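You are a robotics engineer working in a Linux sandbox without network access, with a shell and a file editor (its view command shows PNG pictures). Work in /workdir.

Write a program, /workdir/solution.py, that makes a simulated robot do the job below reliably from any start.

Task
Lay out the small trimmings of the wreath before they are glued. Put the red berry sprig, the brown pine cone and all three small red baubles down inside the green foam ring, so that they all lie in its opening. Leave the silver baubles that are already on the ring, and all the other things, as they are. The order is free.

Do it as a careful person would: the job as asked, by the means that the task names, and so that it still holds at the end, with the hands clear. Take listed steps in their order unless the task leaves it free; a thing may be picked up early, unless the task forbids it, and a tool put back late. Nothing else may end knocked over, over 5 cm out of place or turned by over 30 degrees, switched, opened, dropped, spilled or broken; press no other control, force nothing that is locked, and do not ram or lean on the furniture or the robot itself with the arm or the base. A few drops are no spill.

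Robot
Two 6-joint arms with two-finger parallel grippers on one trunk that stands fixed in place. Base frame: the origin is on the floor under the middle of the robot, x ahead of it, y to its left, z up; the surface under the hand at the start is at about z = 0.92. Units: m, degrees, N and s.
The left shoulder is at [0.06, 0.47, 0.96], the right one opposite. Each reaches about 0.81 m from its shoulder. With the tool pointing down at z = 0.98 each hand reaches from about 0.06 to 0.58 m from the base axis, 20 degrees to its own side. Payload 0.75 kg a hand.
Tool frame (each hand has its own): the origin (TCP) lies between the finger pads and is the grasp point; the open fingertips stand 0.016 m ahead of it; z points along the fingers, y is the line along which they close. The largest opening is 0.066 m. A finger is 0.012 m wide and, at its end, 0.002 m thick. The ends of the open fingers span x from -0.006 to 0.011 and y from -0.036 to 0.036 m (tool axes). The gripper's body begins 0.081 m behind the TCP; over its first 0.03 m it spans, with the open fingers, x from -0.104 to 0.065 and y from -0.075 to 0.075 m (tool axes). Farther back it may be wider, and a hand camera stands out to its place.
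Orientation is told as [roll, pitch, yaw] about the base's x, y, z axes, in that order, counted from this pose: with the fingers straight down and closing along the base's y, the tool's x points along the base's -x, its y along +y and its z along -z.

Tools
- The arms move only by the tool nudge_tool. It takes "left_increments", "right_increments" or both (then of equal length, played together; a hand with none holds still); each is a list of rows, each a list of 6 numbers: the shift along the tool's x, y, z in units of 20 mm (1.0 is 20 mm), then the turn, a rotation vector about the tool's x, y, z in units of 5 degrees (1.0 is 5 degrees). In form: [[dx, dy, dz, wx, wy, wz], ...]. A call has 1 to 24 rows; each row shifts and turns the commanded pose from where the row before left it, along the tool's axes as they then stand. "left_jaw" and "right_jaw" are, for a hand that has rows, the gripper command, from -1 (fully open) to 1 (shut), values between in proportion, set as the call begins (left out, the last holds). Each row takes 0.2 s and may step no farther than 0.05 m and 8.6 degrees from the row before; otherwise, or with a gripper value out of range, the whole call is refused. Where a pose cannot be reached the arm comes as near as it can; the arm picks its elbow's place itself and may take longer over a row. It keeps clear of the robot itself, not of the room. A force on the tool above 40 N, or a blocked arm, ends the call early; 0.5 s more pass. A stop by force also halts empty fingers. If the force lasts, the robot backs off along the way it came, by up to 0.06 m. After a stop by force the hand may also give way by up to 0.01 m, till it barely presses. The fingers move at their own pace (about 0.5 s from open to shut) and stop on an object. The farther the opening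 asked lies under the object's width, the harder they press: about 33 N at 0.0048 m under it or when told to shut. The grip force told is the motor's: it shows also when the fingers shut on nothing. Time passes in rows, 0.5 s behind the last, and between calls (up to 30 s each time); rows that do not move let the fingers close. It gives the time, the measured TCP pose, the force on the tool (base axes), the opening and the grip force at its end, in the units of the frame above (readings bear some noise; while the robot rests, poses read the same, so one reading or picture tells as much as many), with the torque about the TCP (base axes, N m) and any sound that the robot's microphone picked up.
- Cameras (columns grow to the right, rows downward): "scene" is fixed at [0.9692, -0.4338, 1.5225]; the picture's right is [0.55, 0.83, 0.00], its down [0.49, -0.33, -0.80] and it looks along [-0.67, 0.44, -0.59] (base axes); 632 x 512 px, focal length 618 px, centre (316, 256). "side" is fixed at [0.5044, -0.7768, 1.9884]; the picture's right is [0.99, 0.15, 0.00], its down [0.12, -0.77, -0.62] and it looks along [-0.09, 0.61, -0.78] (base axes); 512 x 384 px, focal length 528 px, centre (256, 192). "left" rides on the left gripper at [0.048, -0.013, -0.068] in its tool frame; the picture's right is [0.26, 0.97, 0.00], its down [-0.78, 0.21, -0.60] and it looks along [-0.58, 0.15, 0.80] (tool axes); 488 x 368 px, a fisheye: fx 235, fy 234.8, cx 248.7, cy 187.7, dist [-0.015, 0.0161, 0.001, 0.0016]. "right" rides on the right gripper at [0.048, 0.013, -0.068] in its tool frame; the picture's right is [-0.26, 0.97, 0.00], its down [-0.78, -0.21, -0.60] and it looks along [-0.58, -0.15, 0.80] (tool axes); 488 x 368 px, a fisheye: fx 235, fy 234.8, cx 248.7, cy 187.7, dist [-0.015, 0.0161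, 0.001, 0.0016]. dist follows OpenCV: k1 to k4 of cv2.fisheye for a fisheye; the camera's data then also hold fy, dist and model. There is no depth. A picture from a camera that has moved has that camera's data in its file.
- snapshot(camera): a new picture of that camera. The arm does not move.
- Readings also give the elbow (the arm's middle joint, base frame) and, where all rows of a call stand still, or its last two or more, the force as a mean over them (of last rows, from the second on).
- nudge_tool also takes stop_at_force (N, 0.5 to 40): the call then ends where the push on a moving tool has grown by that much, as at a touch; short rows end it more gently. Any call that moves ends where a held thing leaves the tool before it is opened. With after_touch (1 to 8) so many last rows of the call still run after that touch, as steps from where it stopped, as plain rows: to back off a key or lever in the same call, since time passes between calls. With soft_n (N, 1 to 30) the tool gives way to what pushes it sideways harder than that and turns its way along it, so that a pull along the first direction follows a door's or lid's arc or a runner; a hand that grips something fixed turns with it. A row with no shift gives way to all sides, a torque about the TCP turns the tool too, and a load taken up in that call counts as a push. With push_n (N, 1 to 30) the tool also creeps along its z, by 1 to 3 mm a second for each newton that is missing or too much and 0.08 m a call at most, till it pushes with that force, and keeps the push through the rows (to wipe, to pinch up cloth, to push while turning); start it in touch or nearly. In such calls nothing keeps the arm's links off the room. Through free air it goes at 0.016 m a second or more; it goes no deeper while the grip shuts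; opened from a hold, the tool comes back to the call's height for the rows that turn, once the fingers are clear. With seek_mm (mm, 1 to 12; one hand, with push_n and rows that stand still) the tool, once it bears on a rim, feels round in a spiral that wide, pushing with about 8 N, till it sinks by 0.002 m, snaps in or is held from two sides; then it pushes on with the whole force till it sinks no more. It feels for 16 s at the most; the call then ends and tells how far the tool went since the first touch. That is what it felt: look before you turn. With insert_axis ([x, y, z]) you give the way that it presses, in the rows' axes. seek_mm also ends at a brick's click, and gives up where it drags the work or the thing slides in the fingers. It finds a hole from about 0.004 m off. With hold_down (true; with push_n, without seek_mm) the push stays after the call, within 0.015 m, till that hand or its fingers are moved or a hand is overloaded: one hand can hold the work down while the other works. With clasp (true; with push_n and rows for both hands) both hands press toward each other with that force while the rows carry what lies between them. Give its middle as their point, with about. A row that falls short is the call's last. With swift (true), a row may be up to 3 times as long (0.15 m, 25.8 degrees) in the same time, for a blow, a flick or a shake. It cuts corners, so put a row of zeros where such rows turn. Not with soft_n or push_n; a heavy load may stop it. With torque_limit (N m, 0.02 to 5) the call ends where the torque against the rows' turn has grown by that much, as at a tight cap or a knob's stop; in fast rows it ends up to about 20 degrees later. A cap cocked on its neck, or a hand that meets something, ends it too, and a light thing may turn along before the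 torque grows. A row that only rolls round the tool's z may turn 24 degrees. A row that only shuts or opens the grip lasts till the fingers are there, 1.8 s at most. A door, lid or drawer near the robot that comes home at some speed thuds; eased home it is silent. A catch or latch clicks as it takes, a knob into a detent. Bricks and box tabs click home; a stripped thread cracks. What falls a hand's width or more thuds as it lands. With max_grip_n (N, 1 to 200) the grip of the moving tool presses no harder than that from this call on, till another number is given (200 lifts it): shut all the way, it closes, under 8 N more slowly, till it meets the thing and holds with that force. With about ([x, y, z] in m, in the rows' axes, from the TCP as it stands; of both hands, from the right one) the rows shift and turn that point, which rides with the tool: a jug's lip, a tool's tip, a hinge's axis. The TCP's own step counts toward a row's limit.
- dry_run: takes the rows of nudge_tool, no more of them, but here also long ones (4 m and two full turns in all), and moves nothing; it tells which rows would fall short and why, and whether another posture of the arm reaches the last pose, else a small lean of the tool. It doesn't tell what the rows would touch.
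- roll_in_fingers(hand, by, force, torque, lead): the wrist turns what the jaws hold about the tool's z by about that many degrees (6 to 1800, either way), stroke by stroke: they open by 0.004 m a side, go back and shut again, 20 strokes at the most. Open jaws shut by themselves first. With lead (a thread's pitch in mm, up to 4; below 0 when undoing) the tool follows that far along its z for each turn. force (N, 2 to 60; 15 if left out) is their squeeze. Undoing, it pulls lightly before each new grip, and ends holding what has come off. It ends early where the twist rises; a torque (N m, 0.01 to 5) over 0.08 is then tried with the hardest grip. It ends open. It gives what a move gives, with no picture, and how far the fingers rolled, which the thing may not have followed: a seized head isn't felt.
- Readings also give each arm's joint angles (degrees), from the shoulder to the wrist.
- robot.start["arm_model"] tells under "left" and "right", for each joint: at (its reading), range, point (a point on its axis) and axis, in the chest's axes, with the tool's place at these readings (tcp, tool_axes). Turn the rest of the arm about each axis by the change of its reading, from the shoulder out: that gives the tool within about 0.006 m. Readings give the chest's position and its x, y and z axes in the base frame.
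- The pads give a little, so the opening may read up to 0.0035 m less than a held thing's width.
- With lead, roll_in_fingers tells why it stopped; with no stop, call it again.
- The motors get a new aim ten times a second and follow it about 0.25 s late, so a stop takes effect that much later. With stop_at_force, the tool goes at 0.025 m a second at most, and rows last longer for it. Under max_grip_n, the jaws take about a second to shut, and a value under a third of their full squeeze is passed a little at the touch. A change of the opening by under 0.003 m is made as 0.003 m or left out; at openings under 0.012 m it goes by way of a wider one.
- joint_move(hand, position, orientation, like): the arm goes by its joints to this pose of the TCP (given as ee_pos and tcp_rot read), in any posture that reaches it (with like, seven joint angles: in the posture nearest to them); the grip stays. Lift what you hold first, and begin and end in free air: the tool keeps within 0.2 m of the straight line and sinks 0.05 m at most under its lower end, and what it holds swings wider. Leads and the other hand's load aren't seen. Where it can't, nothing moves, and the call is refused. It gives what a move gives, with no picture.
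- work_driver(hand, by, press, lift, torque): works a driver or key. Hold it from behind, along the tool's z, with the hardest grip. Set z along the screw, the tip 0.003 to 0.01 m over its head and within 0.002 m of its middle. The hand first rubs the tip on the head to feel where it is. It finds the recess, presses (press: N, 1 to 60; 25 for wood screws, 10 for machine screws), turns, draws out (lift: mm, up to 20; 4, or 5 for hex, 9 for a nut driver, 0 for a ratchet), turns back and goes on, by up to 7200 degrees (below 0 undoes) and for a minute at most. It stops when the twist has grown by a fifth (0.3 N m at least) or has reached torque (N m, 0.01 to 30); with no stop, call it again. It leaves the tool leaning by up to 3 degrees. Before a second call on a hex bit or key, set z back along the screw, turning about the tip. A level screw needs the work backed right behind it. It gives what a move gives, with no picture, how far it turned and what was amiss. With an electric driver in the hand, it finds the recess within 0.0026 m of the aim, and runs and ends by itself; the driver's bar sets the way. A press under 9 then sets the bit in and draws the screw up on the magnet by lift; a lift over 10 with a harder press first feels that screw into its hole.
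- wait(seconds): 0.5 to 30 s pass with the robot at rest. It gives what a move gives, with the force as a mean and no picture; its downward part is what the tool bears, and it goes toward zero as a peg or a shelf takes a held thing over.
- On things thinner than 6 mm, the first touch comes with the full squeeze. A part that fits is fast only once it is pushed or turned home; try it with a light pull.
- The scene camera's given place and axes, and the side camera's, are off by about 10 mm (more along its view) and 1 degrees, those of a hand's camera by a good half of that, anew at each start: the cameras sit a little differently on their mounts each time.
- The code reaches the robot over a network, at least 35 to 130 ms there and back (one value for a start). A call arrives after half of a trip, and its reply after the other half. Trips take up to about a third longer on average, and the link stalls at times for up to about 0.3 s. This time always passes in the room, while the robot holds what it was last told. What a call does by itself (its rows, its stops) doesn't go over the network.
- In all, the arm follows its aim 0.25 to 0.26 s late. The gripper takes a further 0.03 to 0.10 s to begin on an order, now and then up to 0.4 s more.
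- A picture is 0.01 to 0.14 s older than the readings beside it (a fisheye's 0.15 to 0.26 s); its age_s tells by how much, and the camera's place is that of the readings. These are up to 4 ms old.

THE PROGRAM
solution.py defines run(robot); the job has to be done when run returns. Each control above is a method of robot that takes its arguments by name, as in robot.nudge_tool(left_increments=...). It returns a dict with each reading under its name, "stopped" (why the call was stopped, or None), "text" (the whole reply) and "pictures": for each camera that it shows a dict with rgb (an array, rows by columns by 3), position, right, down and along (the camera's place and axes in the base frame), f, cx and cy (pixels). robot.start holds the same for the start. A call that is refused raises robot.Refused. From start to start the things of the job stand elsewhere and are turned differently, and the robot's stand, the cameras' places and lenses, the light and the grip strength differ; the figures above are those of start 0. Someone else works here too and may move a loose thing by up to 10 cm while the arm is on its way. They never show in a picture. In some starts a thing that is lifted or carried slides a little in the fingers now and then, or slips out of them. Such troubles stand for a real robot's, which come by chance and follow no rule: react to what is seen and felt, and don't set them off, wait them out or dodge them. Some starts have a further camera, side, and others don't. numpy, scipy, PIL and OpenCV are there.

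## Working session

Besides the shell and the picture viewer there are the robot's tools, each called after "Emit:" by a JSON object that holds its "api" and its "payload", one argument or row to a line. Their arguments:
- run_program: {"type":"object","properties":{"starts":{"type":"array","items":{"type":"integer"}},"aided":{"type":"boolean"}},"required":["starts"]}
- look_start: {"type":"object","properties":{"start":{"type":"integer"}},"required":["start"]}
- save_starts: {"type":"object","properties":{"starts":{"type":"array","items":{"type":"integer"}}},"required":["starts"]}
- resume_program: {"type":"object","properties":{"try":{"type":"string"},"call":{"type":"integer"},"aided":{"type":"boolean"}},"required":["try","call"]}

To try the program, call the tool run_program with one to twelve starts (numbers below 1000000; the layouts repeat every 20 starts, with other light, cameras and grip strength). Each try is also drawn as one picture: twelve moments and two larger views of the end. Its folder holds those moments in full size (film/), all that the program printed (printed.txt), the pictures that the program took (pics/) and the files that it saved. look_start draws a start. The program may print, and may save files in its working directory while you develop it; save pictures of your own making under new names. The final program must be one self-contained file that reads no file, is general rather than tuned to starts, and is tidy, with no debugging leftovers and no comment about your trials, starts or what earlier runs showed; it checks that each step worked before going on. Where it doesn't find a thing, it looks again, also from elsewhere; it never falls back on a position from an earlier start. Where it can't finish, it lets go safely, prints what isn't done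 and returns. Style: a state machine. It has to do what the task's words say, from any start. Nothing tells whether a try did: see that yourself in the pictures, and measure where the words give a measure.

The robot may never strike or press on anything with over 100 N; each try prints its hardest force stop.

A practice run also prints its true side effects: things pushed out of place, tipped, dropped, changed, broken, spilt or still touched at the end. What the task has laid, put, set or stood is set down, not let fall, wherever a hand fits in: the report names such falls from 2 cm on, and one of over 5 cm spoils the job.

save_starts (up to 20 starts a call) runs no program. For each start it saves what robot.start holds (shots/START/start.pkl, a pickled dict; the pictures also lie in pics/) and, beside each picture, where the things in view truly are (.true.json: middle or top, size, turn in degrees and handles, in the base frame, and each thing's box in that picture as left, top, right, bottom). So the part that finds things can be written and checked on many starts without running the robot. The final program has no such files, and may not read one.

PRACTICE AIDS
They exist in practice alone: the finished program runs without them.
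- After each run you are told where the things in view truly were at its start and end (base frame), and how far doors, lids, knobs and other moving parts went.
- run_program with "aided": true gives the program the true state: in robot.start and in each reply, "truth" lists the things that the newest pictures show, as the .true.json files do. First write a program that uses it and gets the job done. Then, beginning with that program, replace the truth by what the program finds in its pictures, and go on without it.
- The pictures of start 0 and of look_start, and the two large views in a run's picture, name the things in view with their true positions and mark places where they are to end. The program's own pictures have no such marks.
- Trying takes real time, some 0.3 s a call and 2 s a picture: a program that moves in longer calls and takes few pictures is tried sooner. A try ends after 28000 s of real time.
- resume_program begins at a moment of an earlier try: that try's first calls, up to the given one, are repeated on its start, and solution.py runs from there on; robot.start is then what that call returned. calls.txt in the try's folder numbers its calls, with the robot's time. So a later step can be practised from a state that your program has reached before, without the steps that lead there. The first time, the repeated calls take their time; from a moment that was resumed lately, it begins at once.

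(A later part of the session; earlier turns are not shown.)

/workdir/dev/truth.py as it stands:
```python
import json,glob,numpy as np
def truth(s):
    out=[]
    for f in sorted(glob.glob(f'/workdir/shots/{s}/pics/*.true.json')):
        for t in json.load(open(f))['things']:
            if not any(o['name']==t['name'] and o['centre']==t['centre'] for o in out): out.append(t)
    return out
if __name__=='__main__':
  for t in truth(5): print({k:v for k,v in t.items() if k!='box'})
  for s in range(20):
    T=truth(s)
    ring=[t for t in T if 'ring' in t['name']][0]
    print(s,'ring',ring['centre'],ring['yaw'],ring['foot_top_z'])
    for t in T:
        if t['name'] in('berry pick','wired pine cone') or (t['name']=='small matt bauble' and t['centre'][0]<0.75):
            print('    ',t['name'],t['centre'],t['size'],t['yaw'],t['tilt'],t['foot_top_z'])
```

```bash
cd /workdir && cat src/p4_planner.py src/p5_rig.py
```

```text
# ---------------------------------------------------------------------------- planning

HAND_BOXES = np.array([[[-0.020, -0.076, -0.100], [0.025, 0.076, -0.070]],      # finger rail
                       [[0.025, -0.030, -0.095], [0.057, 0.030, -0.066]],       # camera
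                       [[-0.104, -0.030, -0.135], [0.065, 0.030, -0.081]],      # body
                       [[-0.036, -0.036, -0.235], [0.036, 0.036, -0.081]]])     # wrist
ARM_RADIUS = 0.038
SPARE_REACH = 0.010
TIP_CLEARANCE = 0.003
RELEASE_GAP = 0.014
YAWS = np.radians(np.arange(0, 360, 15))
GRIPS = np.radians([(0, 0)] + [(tilt, spin) for tilt in (11, 19, 26, 32, 38, 44)
                               for spin in (0, 15, -15, 30, -30, 60, -60, 90, -90, 180)
                               if abs(np.sin(np.radians(tilt)) * np.sin(np.radians(spin))) < 0.23])


def box_distance(a, b, c):
    """Signed distance to a box from the signed distances to its three pairs of faces."""
    outside = np.sqrt(np.maximum(a, 0) ** 2 + np.maximum(b, 0) ** 2 + np.maximum(c, 0) ** 2)
    return outside + np.minimum(np.maximum(np.maximum(a, b), c), 0)


def hand_gap(positions, axes, opening, spheres, boxes=HAND_BOXES):
    """Least distance between the spheres and the hand at each of its poses."""
    local = (spheres[:, :3] - positions[:, None]).astype(np.float32) @ axes.astype(np.float32)
    x, y, z = np.moveaxis(local, -1, 0).copy()
    depth, across = np.clip(TIP_Z - z, 0, 0.064), np.abs(y) - float(opening) / 2
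    gaps = box_distance(0.94 * (np.abs(x - float(PAD[0])) - 0.006 - 0.36 * depth),
                        np.maximum(-across, 0.93 * (across - 0.002 - 0.41 * depth)),
                        np.maximum(z - TIP_Z, -0.072 - z))
    for low, high in boxes.tolist() if len(boxes) else ():
        gaps = np.minimum(gaps, box_distance(*(np.maximum(a - value, value - b)
                                               for value, a, b in zip((x, y, z), low, high))))
    return (gaps - spheres[:, 3]).min(1, initial=1.0)


def arm_gap(link, positions, axes, spheres):
    elbow, wrist = link.joints(positions, axes)
    gaps = []
    for end in (wrist, link.shoulder):
        way, offset = (end - elbow)[:, None], spheres[:, :3] - elbow[:, None]
        share = np.clip((offset * way).sum(-1) / (way ** 2).sum(-1), 0, 1)
        gaps.append(norm(offset - share[..., None] * way) - spheres[:, 3] - ARM_RADIUS)
    return np.minimum(*gaps).min(1, initial=1.0)


def sphere_gap(bodies, spheres):
    """Least distance between the spheres and each body, itself a set of spheres."""
    gaps = norm(bodies[..., None, :3] - spheres[:, :3]) - bodies[..., None, 3] - spheres[:, 3]
    return gaps.min((-2, -1), initial=1.0)


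def near(spheres, positions, distance):
    """The spheres that come within that level distance of any of the positions."""
    cells = np.unique(np.round(positions[:, :2] / 0.02), axis=0) * 0.02
    return spheres[norm(spheres[:, None, :2] - cells).min(1, initial=1.0) < distance + spheres[:, 3] + 0.015]


def tightness(gap, ample=0.03):
    """The cost of a gap: none when ample, and rising steeply toward a touch."""
    return np.maximum(1 - gap / ample, 0) ** 2 + 1.5 * np.maximum(1 - 2.2 * gap / ample, 0) ** 2


def holding_pose(link, kind, points, yaws, grips):
    """Poses that hold a thing of this kind at the points, with the fingertips off the table."""
    shape = np.broadcast_shapes(points.shape[:-1], np.shape(yaws), grips.shape[:-1])
    poses = np.zeros(shape + (6,))
    poses[..., 3:5] = grips[..., :1] * heading(yaws - grips[..., 1])[..., :2]
    poses[..., 5] = yaws
    axes = axes_of(poses)
    tips = np.array([corner for side in (-1, 1) for corner in finger_corners(kind.opening, side)[:4]])
    position = points - axes @ PAD
    sunk = TABLE_Z + TIP_CLEARANCE - position[..., 2] - (axes[..., 2, :] @ tips.T).min(-1)
    poses[..., :3] = position + axes[..., 2] * (np.maximum(sunk, 0) / axes[..., 2, 2])[..., None]
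    bearing = link.bearing(poses[..., :3] - link.hand * axes[..., 2])
    poses[..., 5] = bearing + wrap(yaws - bearing)
    return poses


def raised(link, poses, height):
    """The poses lifted, and drawn toward the shoulder where the reach asks for it."""
    position = link.pull_in(poses[..., :3] + np.multiply.outer(height, UP), axes_of(poses), SPARE_REACH)
    return np.concatenate([position, np.broadcast_to(poses[..., 3:], position.shape)], -1)


def backed(link, poses, distance):
    """The poses drawn back along the fingers."""
    axes = axes_of(poses)
    position = link.pull_in(poses[..., :3] - distance * axes[..., 2], axes, SPARE_REACH)
    return np.concatenate([position, poses[..., 3:]], -1)


def look_pose(link, point, height, twist=0.0, least_tilt=0.0):
    """The most upright pose at that height from which the hand's camera sees the point well."""
    bearing = link.bearing(point)
    for tilt in np.radians(np.arange(least_tilt, 41, 2)):
        pose = np.r_[0, 0, 0, tilt * heading(bearing)[:2], bearing + twist]
        axes = axes_of(pose)
        camera, sight = axes @ [0.048, 0, -0.068], axes @ [-0.21, 0, 0.98]
        pose[:3] = point + sight * (height + camera[2] - point[2]) / sight[2] - camera
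        within = link.pull_in(pose[:3], axes, 0.03)
        if np.allclose(within, pose[:3]):
            break
    return np.r_[within, pose[3:]]


def posture_cost(link, poses):
    """The cost of reaching far, leaning and rolling; infinite where the arm can't take the pose."""
    axes = axes_of(poses)
    elbow, wrist = link.joints(poses[..., :3], axes)
    spare, roll = link.reach - norm(wrist - link.shoulder), np.abs(poses[..., 5] - link.bearing(wrist))
    bend = np.arccos(np.clip((unit(wrist - elbow) * axes[..., 2]).sum(-1), -1, 1))
    body_height = poses[..., 2] + np.minimum(*(axes[..., 2, :] @ [x, 0, -0.081] for x in (-0.104, 0.065))) - TABLE_Z
    cost = (0.25 * np.maximum(1 - spare / 0.04, 0) ** 2 + 0.15 * norm(poses[..., 3:5]) ** 2 + 0.01 * roll ** 2
            + 2.5 * axes[..., 2, 1] ** 2 + tightness(body_height))
    possible = (spare > SPARE_REACH) & (spare < 0.4) & (roll < np.radians(140)) & (bend < np.radians(105))
    return np.where(possible, cost, np.inf)


def lie(kind, points, yaws):
    """The spheres of things of this kind at the points."""
    body = np.array(kind.body)
    centres = points[..., None, :] + body[:, :1] * heading(yaws)[..., None, :] + body[:, 2:3] * UP
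    return np.concatenate([centres, np.broadcast_to(body[:, 3:], centres.shape[:-1] + (1,))], -1)


@dataclass
class Move:
    """One hand takes a thing at the pick pose and sets it down at a point, turned to a yaw."""
    thing: Trimming
    hand: str
    grip: int
    way: int                # 1 where the thing's x points against the hand's yaw
    pick: np.ndarray
    place: np.ndarray
    point: np.ndarray
    yaw: float
    cost: float
    before: "Move" = None   # the other hand's move that first brings the thing within reach


class Options:
    """All the moves that are open to one thing."""

    def __init__(self, moves):
        self.moves, self.relief = moves, 0.0
        if moves:
            self.kind = moves[0].thing.kind
            self.places, points, yaws, self.own_costs = (np.array([getattr(move, name) for move in moves])
                                                         for name in ("place", "point", "yaw", "cost"))
            self.axes, self.bodies = axes_of(self.places), lie(self.kind, points, yaws)

    def costs(self, laid):
        """The moves' costs among the spheres of the things already laid."""
        if not self.moves:
            return np.zeros(0)
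        gaps = hand_gap(self.places[:, :3], self.axes, self.kind.width + RELEASE_GAP, laid, HAND_BOXES[1:2])
        return self.own_costs + tightness(gaps, 0.022) + tightness(sphere_gap(self.bodies, laid), 0.02)


class Planner:
    """Chooses grips, places and paths that keep the hand clear of all that is on the table."""
    RELAY_COST, HOPELESS = 0.4, 3.0

    def __init__(self, links, table):
        self.links, self.table, self.ring_costs = links, table, {}
        self.random = np.random.default_rng(0)
        cells = FINE.xy[::8, ::8].reshape(-1, 2)
        from_ring = norm(cells - table.ring.centre[:2])
        self.ring_cells = cells[from_ring < table.ring.radius - 0.045]
        cells = FINE.xy[::12, ::12][cv2.erode(table.top, disc(0.03))[::12, ::12] > 0]
        shared = np.max([norm(cells - link.shoulder[:2]) - link.reach for link in links.values()], 0) < 0.11
        self.relay_cells = cells[shared & (norm(cells - table.ring.centre[:2]) > table.ring.radius + 0.05)]

    def pose_cost(self, hand, poses, opening, others, backing=False):
        """The cost of coming down to these poses and of leaving them."""
        link, table, flat = self.links[hand], self.table, poses.reshape(-1, 6)
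        cost = posture_cost(link, flat)
        live = np.flatnonzero(cost < 1.0)
        cost[cost >= 1.0] = np.inf
        if not len(live):
            return cost.reshape(poses.shape[:-1])
        gaps, rough = np.ones(len(live)), np.ones(len(live))
        axes = axes_of(flat[live])
        low = near(np.vstack([table.ring.spheres(), others]), flat[live], 0.12)
        clutter = near(table.clutter, flat[live], 0.07)
        ways = [(raised, height) for height in (0.0, 0.025, 0.05, 0.08)]
        for way, distance in ways + [(backed, distance) for distance in (0.025, 0.05, 0.08) if backing]:
            positions = way(link, flat[live], distance)[:, :3]
            gaps = np.minimum(gaps, hand_gap(positions, axes, opening, table.globes))
            if distance < (0.06 if way is backed else 0.01):
                gaps = np.minimum(gaps, arm_gap(link, positions, axes, table.globes))
                gaps = np.minimum(gaps, hand_gap(positions, axes, opening, low, HAND_BOXES[1:3]) + 0.003)
                rough = np.minimum(rough, hand_gap(positions, axes, opening, clutter, HAND_BOXES[1:3]))
        cost[live] += tightness(gaps) + 0.3 * np.clip(1 - rough / 0.02, 0, 2)
        return cost.reshape(poses.shape[:-1])

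    def picks(self, hand, thing, others):
        """The best pose and its cost for each grip and each way round: shapes (grips, 2, ...)."""
        kind = thing.kind
        twists = np.linspace(-kind.twist, kind.twist, 25 if kind is BAUBLE else 7)
        yaws = thing.yaw + np.array([[0], [np.pi]]) + twists
        poses = holding_pose(self.links[hand], kind, thing.centre, yaws, GRIPS[:, None, None])
        cost = self.pose_cost(hand, poses, kind.opening, others, backing=True)
        if kind is not BAUBLE:
            cost += 0.2 * (twists / kind.twist) ** 2
        if kind is SPRIG:
            cost += 25 * axes_of(poses)[..., 2, 1] ** 2
        best = cost.argmin(-1)[..., None]
        return np.take_along_axis(poses, best[..., None], 2)[:, :, 0], np.take_along_axis(cost, best, 2)[:, :, 0]

    def spots(self, hand, kind, cells, opening, others, backing=False):
        """Poses and costs for a thing at the cells: shapes (cells, yaws, grips, ...)."""
        points = np.c_[cells, np.full(len(cells), TABLE_Z + kind.height)]
        poses = holding_pose(self.links[hand], kind, points[:, None, None], YAWS[:, None], GRIPS)
        bodies = lie(kind, points[:, None], YAWS)
        fit = tightness(sphere_gap(bodies, np.vstack([self.table.fixtures, others])), 0.025)
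        fit += tightness(sphere_gap(bodies + [0, 0, 0.04, 0], self.table.globes), 0.015)
        fit = np.stack([fit, np.roll(fit, len(YAWS) // 2, 1)], -1)
        return points, poses, self.pose_cost(hand, poses, opening, others, backing)[..., None] + fit[:, :, None]

    def ring_spots(self, hand, kind):
        if (hand, kind) not in self.ring_costs:
            self.ring_costs[hand, kind] = self.spots(hand, kind, self.ring_cells, kind.width + RELEASE_GAP,
                                                     np.zeros((0, 4)))
        return self.ring_costs[hand, kind]

    def moves(self, hand, thing, picks, spots, count=400):
        """The cheapest moves, one for each spot and yaw."""
        (pick_poses, pick_costs), (points, poses, costs) = picks, spots
        total = np.moveaxis(costs + pick_costs, -1, 2)[:, :, :1 if thing.kind is BAUBLE else 2]
        best, grips = total.min(-1), total.argmin(-1)
        order = np.argsort(best + 0.2 * self.random.random(best.shape), axis=None)[:count]
        return [Move(thing, hand, grip, way, pick_poses[grip, way], poses[cell, yaw, grip], points[cell],
                     YAWS[yaw] + way * np.pi, best[cell, yaw, way])
                for cell, yaw, way, grip in zip(*np.unravel_index(order, best.shape), grips.ravel()[order])
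                if best[cell, yaw, way] < self.HOPELESS]

    def relayed_moves(self, thing, giver, taker, picks, others):
        """The taker's moves into the ring, each after the giver's move to a spot that both reach."""
        kind = thing.kind
        points, poses, costs = self.spots(giver, kind, self.relay_cells, kind.width + RELEASE_GAP, others)
        costs += tightness(sphere_gap(lie(kind, points[:, None], YAWS), self.table.clutter), 0.025)[..., None, None]
        handovers = self.moves(giver, thing, picks, (points, poses, costs))
        if not handovers:
            return []
        taking = self.spots(taker, kind, self.relay_cells, kind.opening, others, backing=True)[2]
        if kind is BAUBLE:
            taking[:] = taking.min(1, keepdims=True)
        both = []
        for move in handovers:
            cell, yaw = norm(points - move.point).argmin(), int(round(move.yaw / YAWS[1]))
            both.append(move.cost + np.stack([taking[cell, (yaw + way * len(YAWS) // 2) % len(YAWS), :, way]
                                              for way in (0, 1)], -1))
        costs, best = np.min(both, 0) + self.RELAY_COST * (1 + 3 * thing.relays), np.argmin(both, 0)
        moves = self.moves(taker, thing, (picks[0], costs), self.ring_spots(taker, kind))
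        for move in moves:
            move.before = handovers[best[move.grip, move.way]]
        return moves

    def options(self, thing, outside):
        """The thing's moves into the ring, and how much easier they get once its neighbours are gone."""
        others, laid = self.table.spheres(without=[thing]), self.table.spheres(without=outside)
        picks = {hand: self.picks(hand, thing, others) for hand in HANDS}
        options = Options([move for hand in HANDS
                           for move in self.moves(hand, thing, picks[hand], self.ring_spots(hand, thing.kind))])
        if options.costs(laid).min(initial=np.inf) > self.RELAY_COST and len(self.relay_cells):
            giver, taker = sorted(HANDS, key=lambda hand: picks[hand][1].min())
            options = Options(options.moves + self.relayed_moves(thing, giver, taker, picks[giver], others))
        if options.moves:
            best = options.moves[options.costs(laid).argmin()]
            best = best.before or best
            options.relief = (picks[best.hand][1] - np.minimum(self.picks(best.hand, thing, laid)[1], 9))[best.grip, best.way]
        return options

    def next_move(self, outside):
        """The first move of the best layout found for the things outside the ring, or None."""
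        jobs = [options for options in (self.options(thing, outside) for thing in outside) if options.moves]
        best_total, best_move = np.inf, None
        for _ in range(25 * len(jobs)):
            total, laid, first = 0.0, self.table.spheres(without=outside), None
            for index in self.random.permutation(len(jobs)):
                job = jobs[index]
                costs = job.costs(laid) - (job.relief if first else 0)
                choice = (costs + job.places[:, :2] @ self.random.normal(0, 1.5, 2)).argmin()
                total += costs[choice] + costs[choice] ** 2 + (0 if first else 3 * job.relief)
                laid, first = np.vstack([laid, job.bodies[choice]]), first or job.moves[choice]
            if total < best_total and first.cost < self.HOPELESS:
                best_total, best_move = total, first
        return best_move and (best_move.before or best_move)

    def follow(self, move, turned):
        """Fit the pick pose to where the thing lies now; returns whether it is still about as good."""
        thing, others = move.thing, self.table.spheres(without=[move.thing])
        pick = holding_pose(self.links[move.hand], thing.kind, thing.centre, move.pick[5] + turned, GRIPS[move.grip])
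        cost = self.pose_cost(move.hand, pick, thing.kind.opening, others, backing=True)
        move.pick = pick
        return cost < move.cost + 0.25

    def route(self, hand, start, goal, margin, load=np.zeros((0, 4)), least_lift=0.0):
        """Poses that lead from the start to above the goal, as low as the margin allows.

        The load is the thing in the hand, as spheres in the tool frame."""
        link, table = self.links[hand], self.table
        share, lifts = np.linspace(0, 1, 17)[:, None], np.arange(least_lift, 0.2, 0.012)
        aside = np.r_[np.cross(UP, goal[:3] - start[:3]), 0, 0, 0]
        best_cost, best_path = np.inf, None
        for bow in (0.0, 0.15, -0.15, 0.3, -0.3):
            line = start + share * (goal - start) + bow * 4 * share * (1 - share) * aside
            poses = np.array([raised(link, line, lift) for lift in lifts]).reshape(-1, 6)
            positions, axes = poses[:, :3], axes_of(poses)
            spheres = near(np.vstack([table.fixtures, table.spheres(), table.clutter]), poses, 0.14)
            bodies = np.concatenate([positions[:, None] + load[:, :3] @ np.swapaxes(axes, 1, 2),
                                     np.broadcast_to(load[:, 3:], (len(poses), len(load), 1))], -1)
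            gaps = np.min([hand_gap(positions, axes, FULL_OPENING, spheres), sphere_gap(bodies, spheres),
                           arm_gap(link, positions, axes, table.globes)], 0).reshape(len(lifts), -1)
            gaps = np.minimum.accumulate(gaps[::-1])[::-1]
            needed = lifts[(gaps >= np.minimum(margin, gaps[-1])).argmax(0)]
            apart = norm(line[:, None, :2] - line[:, :2])
            needed = (needed - 0.8 * np.maximum(apart - apart[0, 1], 0)).max(1)
            path = raised(link, line, needed)
            off_table = 1 - FINE.look_up(table.top, path).mean() if len(load) else 0
            cost = needed.mean() + 0.05 * abs(bow) + 0.1 * off_table + 5 * max(margin - gaps[-1].min(), 0)
            if cost < best_cost:
                best_cost, best_path = cost, path
        return best_path


# ---------------------------------------------------------------------------- motion

TRAVEL, CARRY, CREEP = 0.15, 0.09, 0.04     # top speeds, m/s


class Rig:
    """The robot, its newest readings, and the pose that each arm was last told."""
    ROW_TIME, ROW_TURN, MOVING_ROWS, STILL_ROWS = 0.2, np.radians(6.5), 22, 2
    ROW_UNITS = np.repeat([0.02, np.radians(5)], 3)
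    SHOULDER_PLAY = np.radians([-0.1, 2.0])     # the lead that its friction takes, sinking and rising

    def __init__(self, robot):
        self.robot, self.reply = robot, robot.start
        self.links = {hand: Linkage(robot.start, hand) for hand in HANDS}
        self.fixed_cameras = [name for name in robot.start["pictures"] if name not in HANDS]
        self.calibration = Calibration(self.links, [*self.fixed_cameras, *HANDS])
        self.commands = {hand: read_tool(robot.start, hand) for hand in HANDS}

    def pose(self, hand):
        """Where the tool truly is."""
        position, axes = self.calibration.true_tool(hand, *read_tool(self.reply, hand))
        link = self.links[hand]
        return pose_of(position, axes, link.bearing(link.joints(position, axes)[1]))

    def opening(self, hand):
        return self.reply[hand + "_grip_width"]

    def look(self, name):
        view = View(name, self.robot.snapshot(camera=name)["pictures"][name], self.reply, self.links)
        self.calibration.place([view])
        return view

    def _commands(self, hand, poses):
        """The commands that bring the soft arm to the true poses, one after the other.

        They lead by what the arm lags now, fading along the way, and cross the shoulder's play
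        where that joint turns back."""
        link, read, told = self.links[hand], read_tool(self.reply, hand), self.commands[hand]
        shift, twist = told[0] - read[0], Rotation.from_matrix(told[1] @ read[1].T).as_rotvec()
        last = link.elevation(*read)
        lead = first_lead = link.elevation(*told) - last
        for pose in poses:
            position, axes = self.calibration.reading_for(hand, pose[:3], axes_of(pose))
            kept, elevation = np.exp(-(norm(position - read[0]) / 0.15) ** 2), link.elevation(position, axes)
            limits = np.r_[self.SHOULDER_PLAY, kept * first_lead]
            lead, last = np.clip(lead + 3 * (elevation - last), limits.min(), limits.max()), elevation
            position, axes = link.elevated(position + kept * shift, turn(kept * twist) @ axes, lead - kept * first_lead)
            yield link.pull_in(position, axes, 0.003), axes

    def _send(self, hand, commands, **options):
        """Play one row for each command and come to rest; returns whether all rows were played."""
        rows, (position, axes) = [], self.commands[hand]
        for next_position, next_axes in commands + commands[-1:] * self.STILL_ROWS:
            rotation = Rotation.from_matrix(axes.T @ next_axes).as_rotvec()
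            row = np.r_[(next_position - position) @ axes, rotation]
            row /= max(1, norm(row[:3]) / 0.049, norm(row[3:]) / np.radians(8.5))
            position, axes = position + axes @ row[:3], axes @ turn(row[3:])
            rows.append(np.round(row / self.ROW_UNITS, 6).tolist())
        self.reply = self.robot.nudge_tool(**{hand + "_increments": rows}, **options)
        whole = not self.reply["stopped"] and not any("out of reach" in key for key in self.reply)
        self.commands[hand] = (position, axes) if whole else read_tool(self.reply, hand)
        return whole

    def glide(self, hand, waypoints, speed):
        """Take the tool through the waypoints, easing in and out."""
        path = np.vstack([self.pose(hand), waypoints])
        steps = np.diff(path, axis=0)
        marks = np.cumsum(np.r_[0, np.maximum(norm(steps[:, :3]) / (speed * self.ROW_TIME),
                                              norm(steps[:, 3:]) / self.ROW_TURN) + 1e-6])
        calls = int(np.ceil(1.5 * marks[-1] / self.MOVING_ROWS))
        share = np.linspace(0, 1, max(3, int(np.ceil(1.5 * marks[-1] / calls))) + 1)[1:]
        for call in range(calls):
            at = (call + share ** 2 * (3 - 2 * share)) * marks[-1] / calls
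            poses = np.stack([np.interp(at, marks, column) for column in path.T], 1)
            if not self._send(hand, list(self._commands(hand, poses))):
                return False
        return True

    def miss(self, hand, pose):
        return norm((pose - self.pose(hand))[:3])

    def settle(self, hand, pose, tolerance, tries):
        """Creep to a pose, correcting till the tool is that near or the tries are used up."""
        for _ in range(tries):
            if self.miss(hand, pose) < tolerance:
                break
            if not self.glide(hand, pose, CREEP):
                return False
            self.robot.note(hand, pose, self)  #DEV
        return True

    def set_jaws(self, hand, opening, **options):
        options[hand + "_jaw"] = float(np.clip(1 - 2 * opening / FULL_OPENING, -1, 1))
        return self._send(hand, [self.commands[hand]] * 3, **options)
```

```bash
cd /workdir && cat src/p6_job.py; cat dev/logtail.py
```

```text
# ---------------------------------------------------------------------------- the job

class State(Enum):
    SURVEY = auto()
    CHOOSE = auto()
    APPROACH = auto()
    GRASP = auto()
    CARRY = auto()
    SET_DOWN = auto()
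    RELEASE = auto()
    TAKE_BACK = auto()
    RECOVER = auto()
    FINISH = auto()


class Job:
    """The state machine: each state is a method that returns the next state."""
    MOST_SURVEYS, MOST_IDLE_SURVEYS, MOST_MOVES = 20, 6, 40
    GRIP_FORCE = 12
    # Where each hand looks: offset from the ring (y to its own side), height, twist, least tilt.
    LOOKS = (((-0.06, 0.28), 1.14, 0.0, 0), ((0.0, 0.25), 1.13, -1.1, 0),
             ((0.12, 0.26), 1.13, 0.6, 24), ((0.0, 0.04), 1.17, 0.0, 0))

    def __init__(self, robot):
        self.rig = Rig(robot)
        self.table = self.planner = self.reference = None
        self.move = self.load = None
        self.surveys = self.idle_surveys = self.moves = 0
        self.fresh = False          # whether nothing has been done since the last survey
        self.taking_back = False
        self.random = np.random.default_rng(0)

    def run(self):
        state = State.SURVEY
        while state is not State.FINISH:
            self.rig.robot.tag = state.name  #DEV
            self.rig.robot.say('%.0f' % self.rig.reply['time_s'], state.name)  #DEV
            state = getattr(self, state.name.lower())()
        self.finish()

    # ---- helpers

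    def travel(self, hand, goal):
        """Take the empty hand to a pose, over all that is known to be in the way."""
        path = [] if self.planner is None else self.planner.route(hand, self.rig.pose(hand), goal, 0.045)
        return self.rig.glide(hand, [*path, goal], TRAVEL)

    def park(self, but=None):
        for hand, link in self.rig.links.items():
            pose = np.array([0.22, 0.40 * link.side, 1.17, 0, 0, 0])
            if hand != but and self.rig.miss(hand, pose) > 0.05:
                self.travel(hand, pose)

    def withdraw(self, hand):
        """Raise the hand from what is between its fingers, then open them fully."""
        link = self.rig.links[hand]
        self.rig.glide(hand, raised(link, self.rig.pose(hand), np.linspace(0.02, 0.08, 4)), CARRY)
        self.rig.set_jaws(hand, FULL_OPENING)

    def look_closely(self, hand):
        """Take a picture with the hand's camera; returns the trimmings that it shows."""
        view = self.rig.look(hand)
        mask_hidden(view, self.rig.calibration, self.table.globes)
        self.rig.calibration.refine(view, self.reference)
        return self.table.update(view)

    def ring_moved(self):
        return self.table.ring_moved(self.rig.look(self.reference.name))

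    def holding(self):
        kind = self.move.thing.kind
        return kind.least_width < self.rig.opening(self.move.hand) < kind.opening - 0.003

    # ---- states

    def survey(self):
        """Look at the table from all sides, calibrate once, and map what is on it."""
        if self.surveys == self.MOST_SURVEYS or self.idle_surveys == self.MOST_IDLE_SURVEYS:
            return State.FINISH
        rig, spread = self.rig, 0.04 * bool(self.idle_surveys)
        self.surveys += 1
        self.idle_surveys += 1
        self.park()
        views = [rig.look(name) for name in rig.fixed_cameras]
        ring = find_ring(views, {view.name: colour_cast([view]) for view in views})
        middle = np.r_[(0.5, 0.0) if ring is None else ring.centre[:2], TABLE_Z]
        for hand, link in rig.links.items():
            self.park(but=hand)
            for (x, y), height, twist, tilt in self.LOOKS:
                point = middle + np.r_[[x, y * link.side] + self.random.uniform(-spread, spread, 2), 0]
                self.travel(hand, look_pose(link, point, height, twist * link.side, tilt))
                views.append(rig.look(hand))
        if not rig.calibration.fitted:
            rig.calibration.survey(views)
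        table = Table(views, rig.calibration) if rig.calibration.fitted else None
        if table is None or table.ring is None:
            return State.SURVEY
        self.table, self.planner, self.reference, self.fresh = table, Planner(rig.links, table), views[0], True
        rig.robot.say('   ', [(t.kind.name[0], *t.centre[:2].round(3).tolist(), round(np.degrees(t.yaw))) for t in table.things], table.ring.centre[:2].round(3), len(table.globes))  #DEV
        return State.CHOOSE

    def choose(self):
        """Pick the next move; only a new survey may say that none is left."""
        outside = self.table.outside()
        all_found = len(self.table.things) == sum(kind.count for kind in KINDS)
        if all_found and self.fresh and not outside or self.moves == self.MOST_MOVES:
            return State.FINISH
        if not outside or not (all_found or self.fresh):
            return State.SURVEY
        self.moves += 1
        self.move, self.taking_back = self.planner.next_move(outside), False
        m = self.move; m and self.rig.robot.say('   ', m.hand, m.thing.kind.name, m.thing.centre[:2].round(3), '->', m.point[:2].round(3), 'grip', np.degrees(GRIPS[m.grip]), 'cost %.2f' % m.cost)  #DEV
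        return State.SURVEY if self.move is None else State.APPROACH

    def approach(self):
        """Come near the thing in two steps, and find it again at each."""
        rig, move, thing = self.rig, self.move, self.move.thing
        hand, link = move.hand, self.rig.links[move.hand]
        self.park(but=hand)
        self.fresh = False
        if not self.travel(hand, backed(link, move.pick, 0.11)) or self.ring_moved():
            return State.RECOVER
        for distance in (0.11, 0.05):
            centre, yaw = thing.centre, thing.yaw
            if not rig.settle(hand, backed(link, move.pick, distance), 0.03, 1):
                return State.RECOVER
            if thing not in self.look_closely(hand):
                rig.robot.say('    not seen')  #DEV
                return State.RECOVER
            turned = thing.turn_from(yaw)
            rig.robot.say('      seen', np.round((thing.centre - centre)[:2] * 1000, 1), round(np.degrees(turned)))  #DEV
            if norm(thing.centre - centre) > 0.02 or abs(turned) > 0.4 or not self.planner.follow(move, turned):
                rig.glide(hand, backed(link, rig.pose(hand), 0.11 - distance), CARRY)
                return State.CHOOSE
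        return State.GRASP

    def grasp(self):
        """Lower the open fingers round the thing and shut them."""
        rig, move = self.rig, self.move
        hand, link = move.hand, self.rig.links[move.hand]
        rig.set_jaws(hand, move.thing.kind.opening)
        for distance, tolerance, tries in ((0.035, 0.003, 2), (0.012, 0.002, 1), (0.0, 0.002, 3)):
            pose = backed(link, move.pick, distance)
            if not rig.settle(hand, pose, tolerance, tries) or rig.miss(hand, pose) > 0.008:
                return State.RECOVER
        rig.set_jaws(hand, 0.0, max_grip_n=self.GRIP_FORCE)
        rig.robot.note(hand, move.pick, rig, 'shut')  #DEV
        if not self.holding():
            return State.RECOVER
        move.pick, spheres = rig.pose(hand), move.thing.spheres()
        move.place[2] = move.pick[2] + 0.001
        self.load = np.c_[(spheres[:, :3] - move.pick[:3]) @ axes_of(move.pick), spheres[:, 3]]
        self.table.things.remove(move.thing)
        return State.CARRY

    def carry(self):
        """Lift the thing and take it to above its place."""
        rig, move = self.rig, self.move
        hand, link = move.hand, self.rig.links[move.hand]
        start = rig.pose(hand)
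        path = self.planner.route(hand, start, move.place, 0.025, self.load, 0.04)
        rig.robot.say('      path z', np.round((path[::2, 2] - start[2]) * 1000))  #DEV
        lift = raised(link, start, np.linspace(0.2, 1, 5) * (path[0, 2] - start[2]))
        if not rig.glide(hand, lift, CARRY) or not self.holding() or not self.taking_back and self.ring_moved():
            return State.TAKE_BACK
        rig.robot.note(hand, lift[-1], rig, 'lift')  #DEV
        if not rig.glide(hand, path[1:], CARRY) or not self.holding():
            return State.TAKE_BACK
        rig.robot.note(hand, path[-1], rig, 'carry')  #DEV
        return State.SET_DOWN

    def set_down(self):
        """Lower the thing to the height at which it was taken."""
        rig, move = self.rig, self.move
        hand, link = move.hand, self.rig.links[move.hand]
        heights = np.linspace(rig.pose(hand)[2] - move.place[2], 0.035, 5)[1:]
        if not rig.glide(hand, raised(link, move.place, heights), CARRY):
            return State.TAKE_BACK
        rig.robot.note(hand, raised(link, move.place, 0.035), rig, 'above')  #DEV
        for height, tolerance, tries in ((0.035, 0.006, 1), (0.012, 0.003, 2), (0.0, 0.002, 3)):
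            pose = raised(link, move.place, height)
            if not rig.settle(hand, pose, tolerance, tries) or not self.holding() or rig.miss(hand, pose) > 0.012:
                return State.TAKE_BACK
        return State.RELEASE

    def release(self):
        """Let go, rise, and see where the thing lies."""
        rig, move, thing = self.rig, self.move, self.move.thing
        hand, link = move.hand, self.rig.links[move.hand]
        rig.set_jaws(hand, rig.opening(hand) + RELEASE_GAP)
        rig.robot.note(hand, move.place, rig, 'open')  #DEV
        self.withdraw(hand)
        if self.taking_back:
            return State.SURVEY
        thing.centre, thing.yaw, thing.blur = move.point, move.yaw, 1.0
        thing.relays += not self.table.ring.encloses(thing)
        self.table.things.append(thing)
        self.idle_surveys = 0
        self.travel(hand, look_pose(link, move.point, 1.13))
        seen = self.look_closely(hand)
        rig.robot.say('      placed', thing in seen, np.round((thing.centre - move.point)[:2] * 1000), round(np.degrees(thing.turn_from(move.yaw))), len(self.table.things))  #DEV
        return State.CHOOSE if thing in seen else State.SURVEY

    def take_back(self):
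        """After a hitch on the way, return the thing, if it is still held, to where it lay."""
        self.rig.robot.note(self.move.hand, self.move.place, self.rig, 'hitch')  #DEV
        if self.taking_back or not self.holding():
            return State.RECOVER
        self.move.place, self.taking_back = self.move.pick, True
        return State.CARRY

    def recover(self):
        """Open the hand, draw it up and look again."""
        rig, hand, kind = self.rig, self.move.hand, self.move.thing.kind
        rig.set_jaws(hand, max(rig.opening(hand), kind.width + RELEASE_GAP))
        self.withdraw(hand)
        return State.SURVEY

    def finish(self):
        self.park()
        things = [] if self.table is None else self.table.things
        inside = [thing.kind for thing in things if self.table.ring.encloses(thing)]
        missing = [f"{kind.count - inside.count(kind)} x {kind.name}" for kind in KINDS if inside.count(kind) < kind.count]
        if missing:
            print("Not done; not seen inside the ring:", ", ".join(missing))
        else:
            print("Done: all five trimmings lie inside the ring.")


def run(robot):
    Job(robot).run()


import pickle as _pickle, traceback as _tb
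class _Log:
    def __init__(s, robot):
        s._r = robot; s.start = robot.start; s.Refused = robot.Refused; s.log = [('start', None, robot.start, None)]; s.tag = ''
        s.f = open('debug.txt', 'w')
    def say(s, *a):
        print(*a, file=s.f, flush=True)
    def note(s, hand, pose, rig, what='try'):
        e = rig.pose(hand) - pose; link = rig.links[hand]; read = read_tool(rig.reply, hand)
        F = np.array(rig.reply[hand + '_ft_force'])
        s.say('      %-6s err %5.1f %5.1f %5.1f' % (what, *(e[:3] * 1000)), 'lag %3.0f %3.0f %3.0f' % tuple((rig.commands[hand][0] - read[0]) * 1000),
              'lead %4.1f' % np.degrees(link.elevation(*rig.commands[hand]) - link.elevation(*read)), 'F %2.0f z %3.0f' % (norm(F), F[2]),
              'w %.1f %.0fN' % (rig.opening(hand) * 1000, rig.reply[hand + '_finger_force']), rig.reply['stopped'] or '')
    def __getattr__(s, name):
        def call(**k):
            r = getattr(s._r, name)(**k); s.log.append((name + ':' + s.tag, k, r, None))
            if r.get('stopped'): s.say('   STOP', r['time_s'], r['stopped'])
            return r
        return call
_run = run
def run(robot):
    r = _Log(robot)
    try: _run(r)
    finally: _pickle.dump(r.log, open('log.pkl', 'wb'))
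```

```bash
cd /workdir && cat dev/retable.py dev/agree.py dev/plan.py dev/srcs.py dev/probe_stretch.py; ls runs
```

```text
import pickle,sys,numpy as np,cv2
from srcs import module
S=module('p4')
def surveys(run):
    L=pickle.load(open(f'/workdir/runs/{run}/log.pkl','rb')); st=L[0][2]; last=st
    links={h:S.Linkage(st,h) for h in S.HANDS}; out=[]; V=[]; other=[]
    for name,k,r,cmd in L[1:]:
        if 'left_ee_pos' in r: last=r
        if name.startswith('snapshot'):
            c=k['camera']; v=S.View(c,r['pictures'][c],last,links); v.time=last['time_s']; v.truth=r.get('truth'); v.tag=name.split(':')[1]
            if name.endswith('SURVEY'):
                V.append(v)
                if sum(x.on_hand for x in V)==8: out.append(V); V=[]
            else: other.append(v)
    cal=S.Calibration(links,list(dict.fromkeys(v.name for v in out[0])))
    try: cal.values=pickle.load(open(f'/tmp/cal_{run}.pkl','rb'))
    except Exception: cal.survey(out[0]); pickle.dump(cal.values,open(f'/tmp/cal_{run}.pkl','wb'))
    for V in out: cal.place(V)
    cal.place(other)
    return links,cal,out,other
def ortho(v):
    u,w=np.moveaxis(v.camera.project(S.FINE.points(S.TABLE_Z)).astype(np.float32),-1,0)
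    return cv2.remap(v.rgb,u,w,cv2.INTER_LINEAR).astype(np.uint8)
if __name__=='__main__':
    links,cal,SV,other=surveys(sys.argv[1]); ims=[]
    for i in map(int,sys.argv[2:]):
        t=S.Table(SV[i],cal); P=S.Planner(links,t); im=ortho(SV[i][0])
        cv2.drawContours(im,cv2.findContours(t.top,0,1)[0],-1,(0,255,255),1)
        for c in P.relay_cells: cv2.circle(im,tuple(int(x) for x in((c-S.FINE.LOW)/S.FINE.step)[::-1]),2,(0,0,255),-1)
        ims.append(im[:400,100:800])
    cv2.imwrite('a.png',np.vstack(ims)[...,::-1])
from retable import *
ims=[]
for run in sys.argv[1:]:
    links,cal,SV,other=surveys(run); V=SV[0]; t=S.Table(V,cal)
    grains, seen = np.moveaxis(np.array([S.table_grain(view, S.FINE) for view in V]), 1, 0)
    energy = (grains ** 2).sum(0)
    ag = S.blur(grains.sum(0) ** 2 - energy, 5) / (S.blur(np.maximum(seen.sum(0) - 1, 0) * energy, 5) + 0.05)
    im=ortho(V[0]); cv2.drawContours(im,cv2.findContours((ag>.25).astype(np.uint8),1,1)[0],-1,(0,255,255),1)
    ims.append(np.hstack([im[:330,100:800],cv2.applyColorMap(np.clip(ag*255,0,255).astype(np.uint8),cv2.COLORMAP_TURBO)[:330,100:800,::-1]]))
cv2.imwrite('a.png',np.vstack(ims)[...,::-1])
import pickle,time,sys,numpy as np,cv2
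from srcs import module
from truth import truth
from mont import load
S=module('p4')
def table(s):
    T=truth(s); t=S.Table.__new__(S.Table); rc=np.array([x for x in T if 'ring' in x['name']][0]['centre'])
    t.ring=S.Ring(rc,.1565); o=np.r_[rc[:2],0,0]
    t.globes=o+np.array([[96,121,1000,48],[-85,-77,985,48],[150,-143,959,39],[-57,-459,972,48],[52,-459,964,40],[55,-571,962,40]])/1000
    t.fixtures=np.vstack([t.ring.spheres(),t.globes]); xy=S.FINE.xy-rc[:2]
    t.top=((xy[...,0]>-.165)&(xy[...,1]<.32)).astype(np.uint8)
    cl=((np.abs(xy[...,0])<.11)&(xy[...,1]<-.41))|(S.norm(xy-[.198,-.408])<.07)|((xy[...,0]>.28)&(xy[...,1]>-.1))
    cells=S.FINE.xy[::8,::8][cv2.erode(cl.astype(np.uint8),S.disc(.009))[::8,::8]>0]; t.clutter=np.c_[cells,np.tile([.96,.012],(len(cells),1))]
    t.things=[]
    for x in T:
        c=np.array(x['centre']); y=np.radians(x.get('yaw',0))
        if x['name']=='small matt bauble' and c[2]<.945 and c[0]<.73: k=S.BAUBLE;d=0
        elif x['name']=='wired pine cone' and c[1]>-.45: k=S.CONE;d=-.013
        elif x['name']=='berry pick' and c[1]>0: k=S.SPRIG;d=-.010
        else: continue
        c=c+d*S.heading(y); c[2]=.92+k.height; t.things.append(S.Trimming(k,c,y))
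    return t
def sim(s):
    st=load(s); links={h:S.Linkage(st,h) for h in S.HANDS}; t=table(s); P=S.Planner(links,t); out=[]; t0=time.time()
    for it in range(10):
        outside=t.outside()
        if not outside: break
        m=P.next_move(outside)
        if m is None: out.append('STUCK %s'%[x.kind.name for x in outside]); break
        oth=t.spheres(without=[m.thing]); k=m.thing.kind; allo=np.vstack([t.fixtures,oth])
        g=lambda p,op:min(S.hand_gap(S.raised(links[m.hand],p[None],h)[:,:3],S.axes_of(p[None]),op,allo)[0] for h in(0,.02,.04,.06))*1000
        rel=S.norm(m.point[:2]-t.ring.centre[:2])>.15
        out.append('%s%s%s t%.0f/%.0f c%.2f g%.0f,%.0f'%(m.hand[0].upper(),k.name[0],'*' if rel else '',*np.degrees(S.GRIPS[m.grip]),m.cost,g(m.pick,k.opening),g(m.place,k.width+S.RELEASE_GAP)))
        m.thing.centre,m.thing.yaw=m.point,m.yaw; m.thing.relays+=int(rel)
    print(s,'%.0fs'%(time.time()-t0),' | '.join(out),flush=True); return t
if __name__=='__main__':
    for s in map(int,sys.argv[1:]): sim(s)
import glob, sys, types
def module(upto='p9'):
    m = types.ModuleType('sol'); sys.modules['sol'] = m
    for f in sorted(glob.glob('/workdir/src/p*.py')):
        if f.split('/')[-1][:2] <= upto: exec(compile(open(f).read(), f, 'exec'), m.__dict__)
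    return m

def run(robot):
    import pickle, types
    L = pickle.load(open('/workdir/runs/009_start7/log.pkl', 'rb'))
    now = robot.start; robot.start = L[0][2]
    rig = Rig(robot); hand = 'right'; link = rig.links[hand]
    p, R = rig.commands[hand]
    for n, k, r, _ in L[1:217]:
        for row in (k or {}).get('right_increments', []):
            p = p + R @ np.array(row[:3]) * .02; R = R @ turn(np.radians(np.array(row[3:]) * 5))
    rig.commands[hand] = (p, R); rig.reply = now
    def spare(): return 1000 * (link.reach - norm(link.joints(*read_tool(rig.reply, hand))[1] - link.shoulder))
    def at(pose, s): return np.r_[link.pull_in(pose[:3] + .05 * heading(link.bearing(pose)), axes_of(pose), s), pose[3:]]
    def rep(what, ok): print(what, ok, 'spare %.0f z %.3f F %.0f' % (spare(), rig.pose(hand)[2], norm(np.array(rig.reply[hand + '_ft_force']))), (rig.reply['stopped'] or '')[:18])
    P = rig.pose(hand); P[2] = 1.07
    rep('start', True)
    def fold():
        a = rig.pose(hand); pos, axes = a[:3], axes_of(a)
        elbow, wrist = link.joints(pos, axes); axis = link.screws(pos, axes)[1][0]
        up = lambda s, e: np.r_[link.shoulder + turn(-s * axis) @ (elbow - link.shoulder + turn(e * axis) @ (wrist - elbow)) + pos - wrist, a[3:]]
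        ok = rig.glide(hand, [up(s, 0) for s in np.linspace(0, .2, 5)[1:]], CARRY); rep('  arc', ok)
        ok = rig.glide(hand, [up(.2 - .03 * s, .3 * s) for s in np.linspace(0, 1, 5)[1:]], CARRY); rep('  flex', ok)
    for speed in (0.04, 0.01):
        rep('in %g' % speed, rig.glide(hand, at(P, .04), speed))
    if spare() < 30: fold()
    for s in (.025, .018, .012, .008):
        for speed in (.15, .03):
            rig.glide(hand, at(P, .05), .03)
            rep('out to %g at %g' % (s, speed), rig.glide(hand, at(P, s), speed))
            ok = rig.glide(hand, at(P, .05), speed); rep('in', ok)
            if not ok:
                if speed > .1: fold()
                else:
                    g = at(P, .05); r = rig.reply
                    rig.reply = robot.joint_move(hand=hand, position=g[:3].tolist(), orientation=r[hand + '_tcp_rot'], like=r[hand + '_joint angles'])
                    rep('  joint_move', not rig.reply['stopped']); print((rig.pose(hand) - g).round(3)); rig.commands[hand] = (g[:3], axes_of(g))
002_start0
003_start0
003_start6
004_start12
005_start13
005_start14
005_start7
005_start8
006_start0
006_start1
006_start10
006_start13
006_start17
006_start18
006_start19
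006_start2
006_start3
006_start5
006_start7
006_start9
007_start3
008_start3
008_start8
009_start0
009_start12
009_start13
009_start5
009_start7
009_start8
010_start7
```

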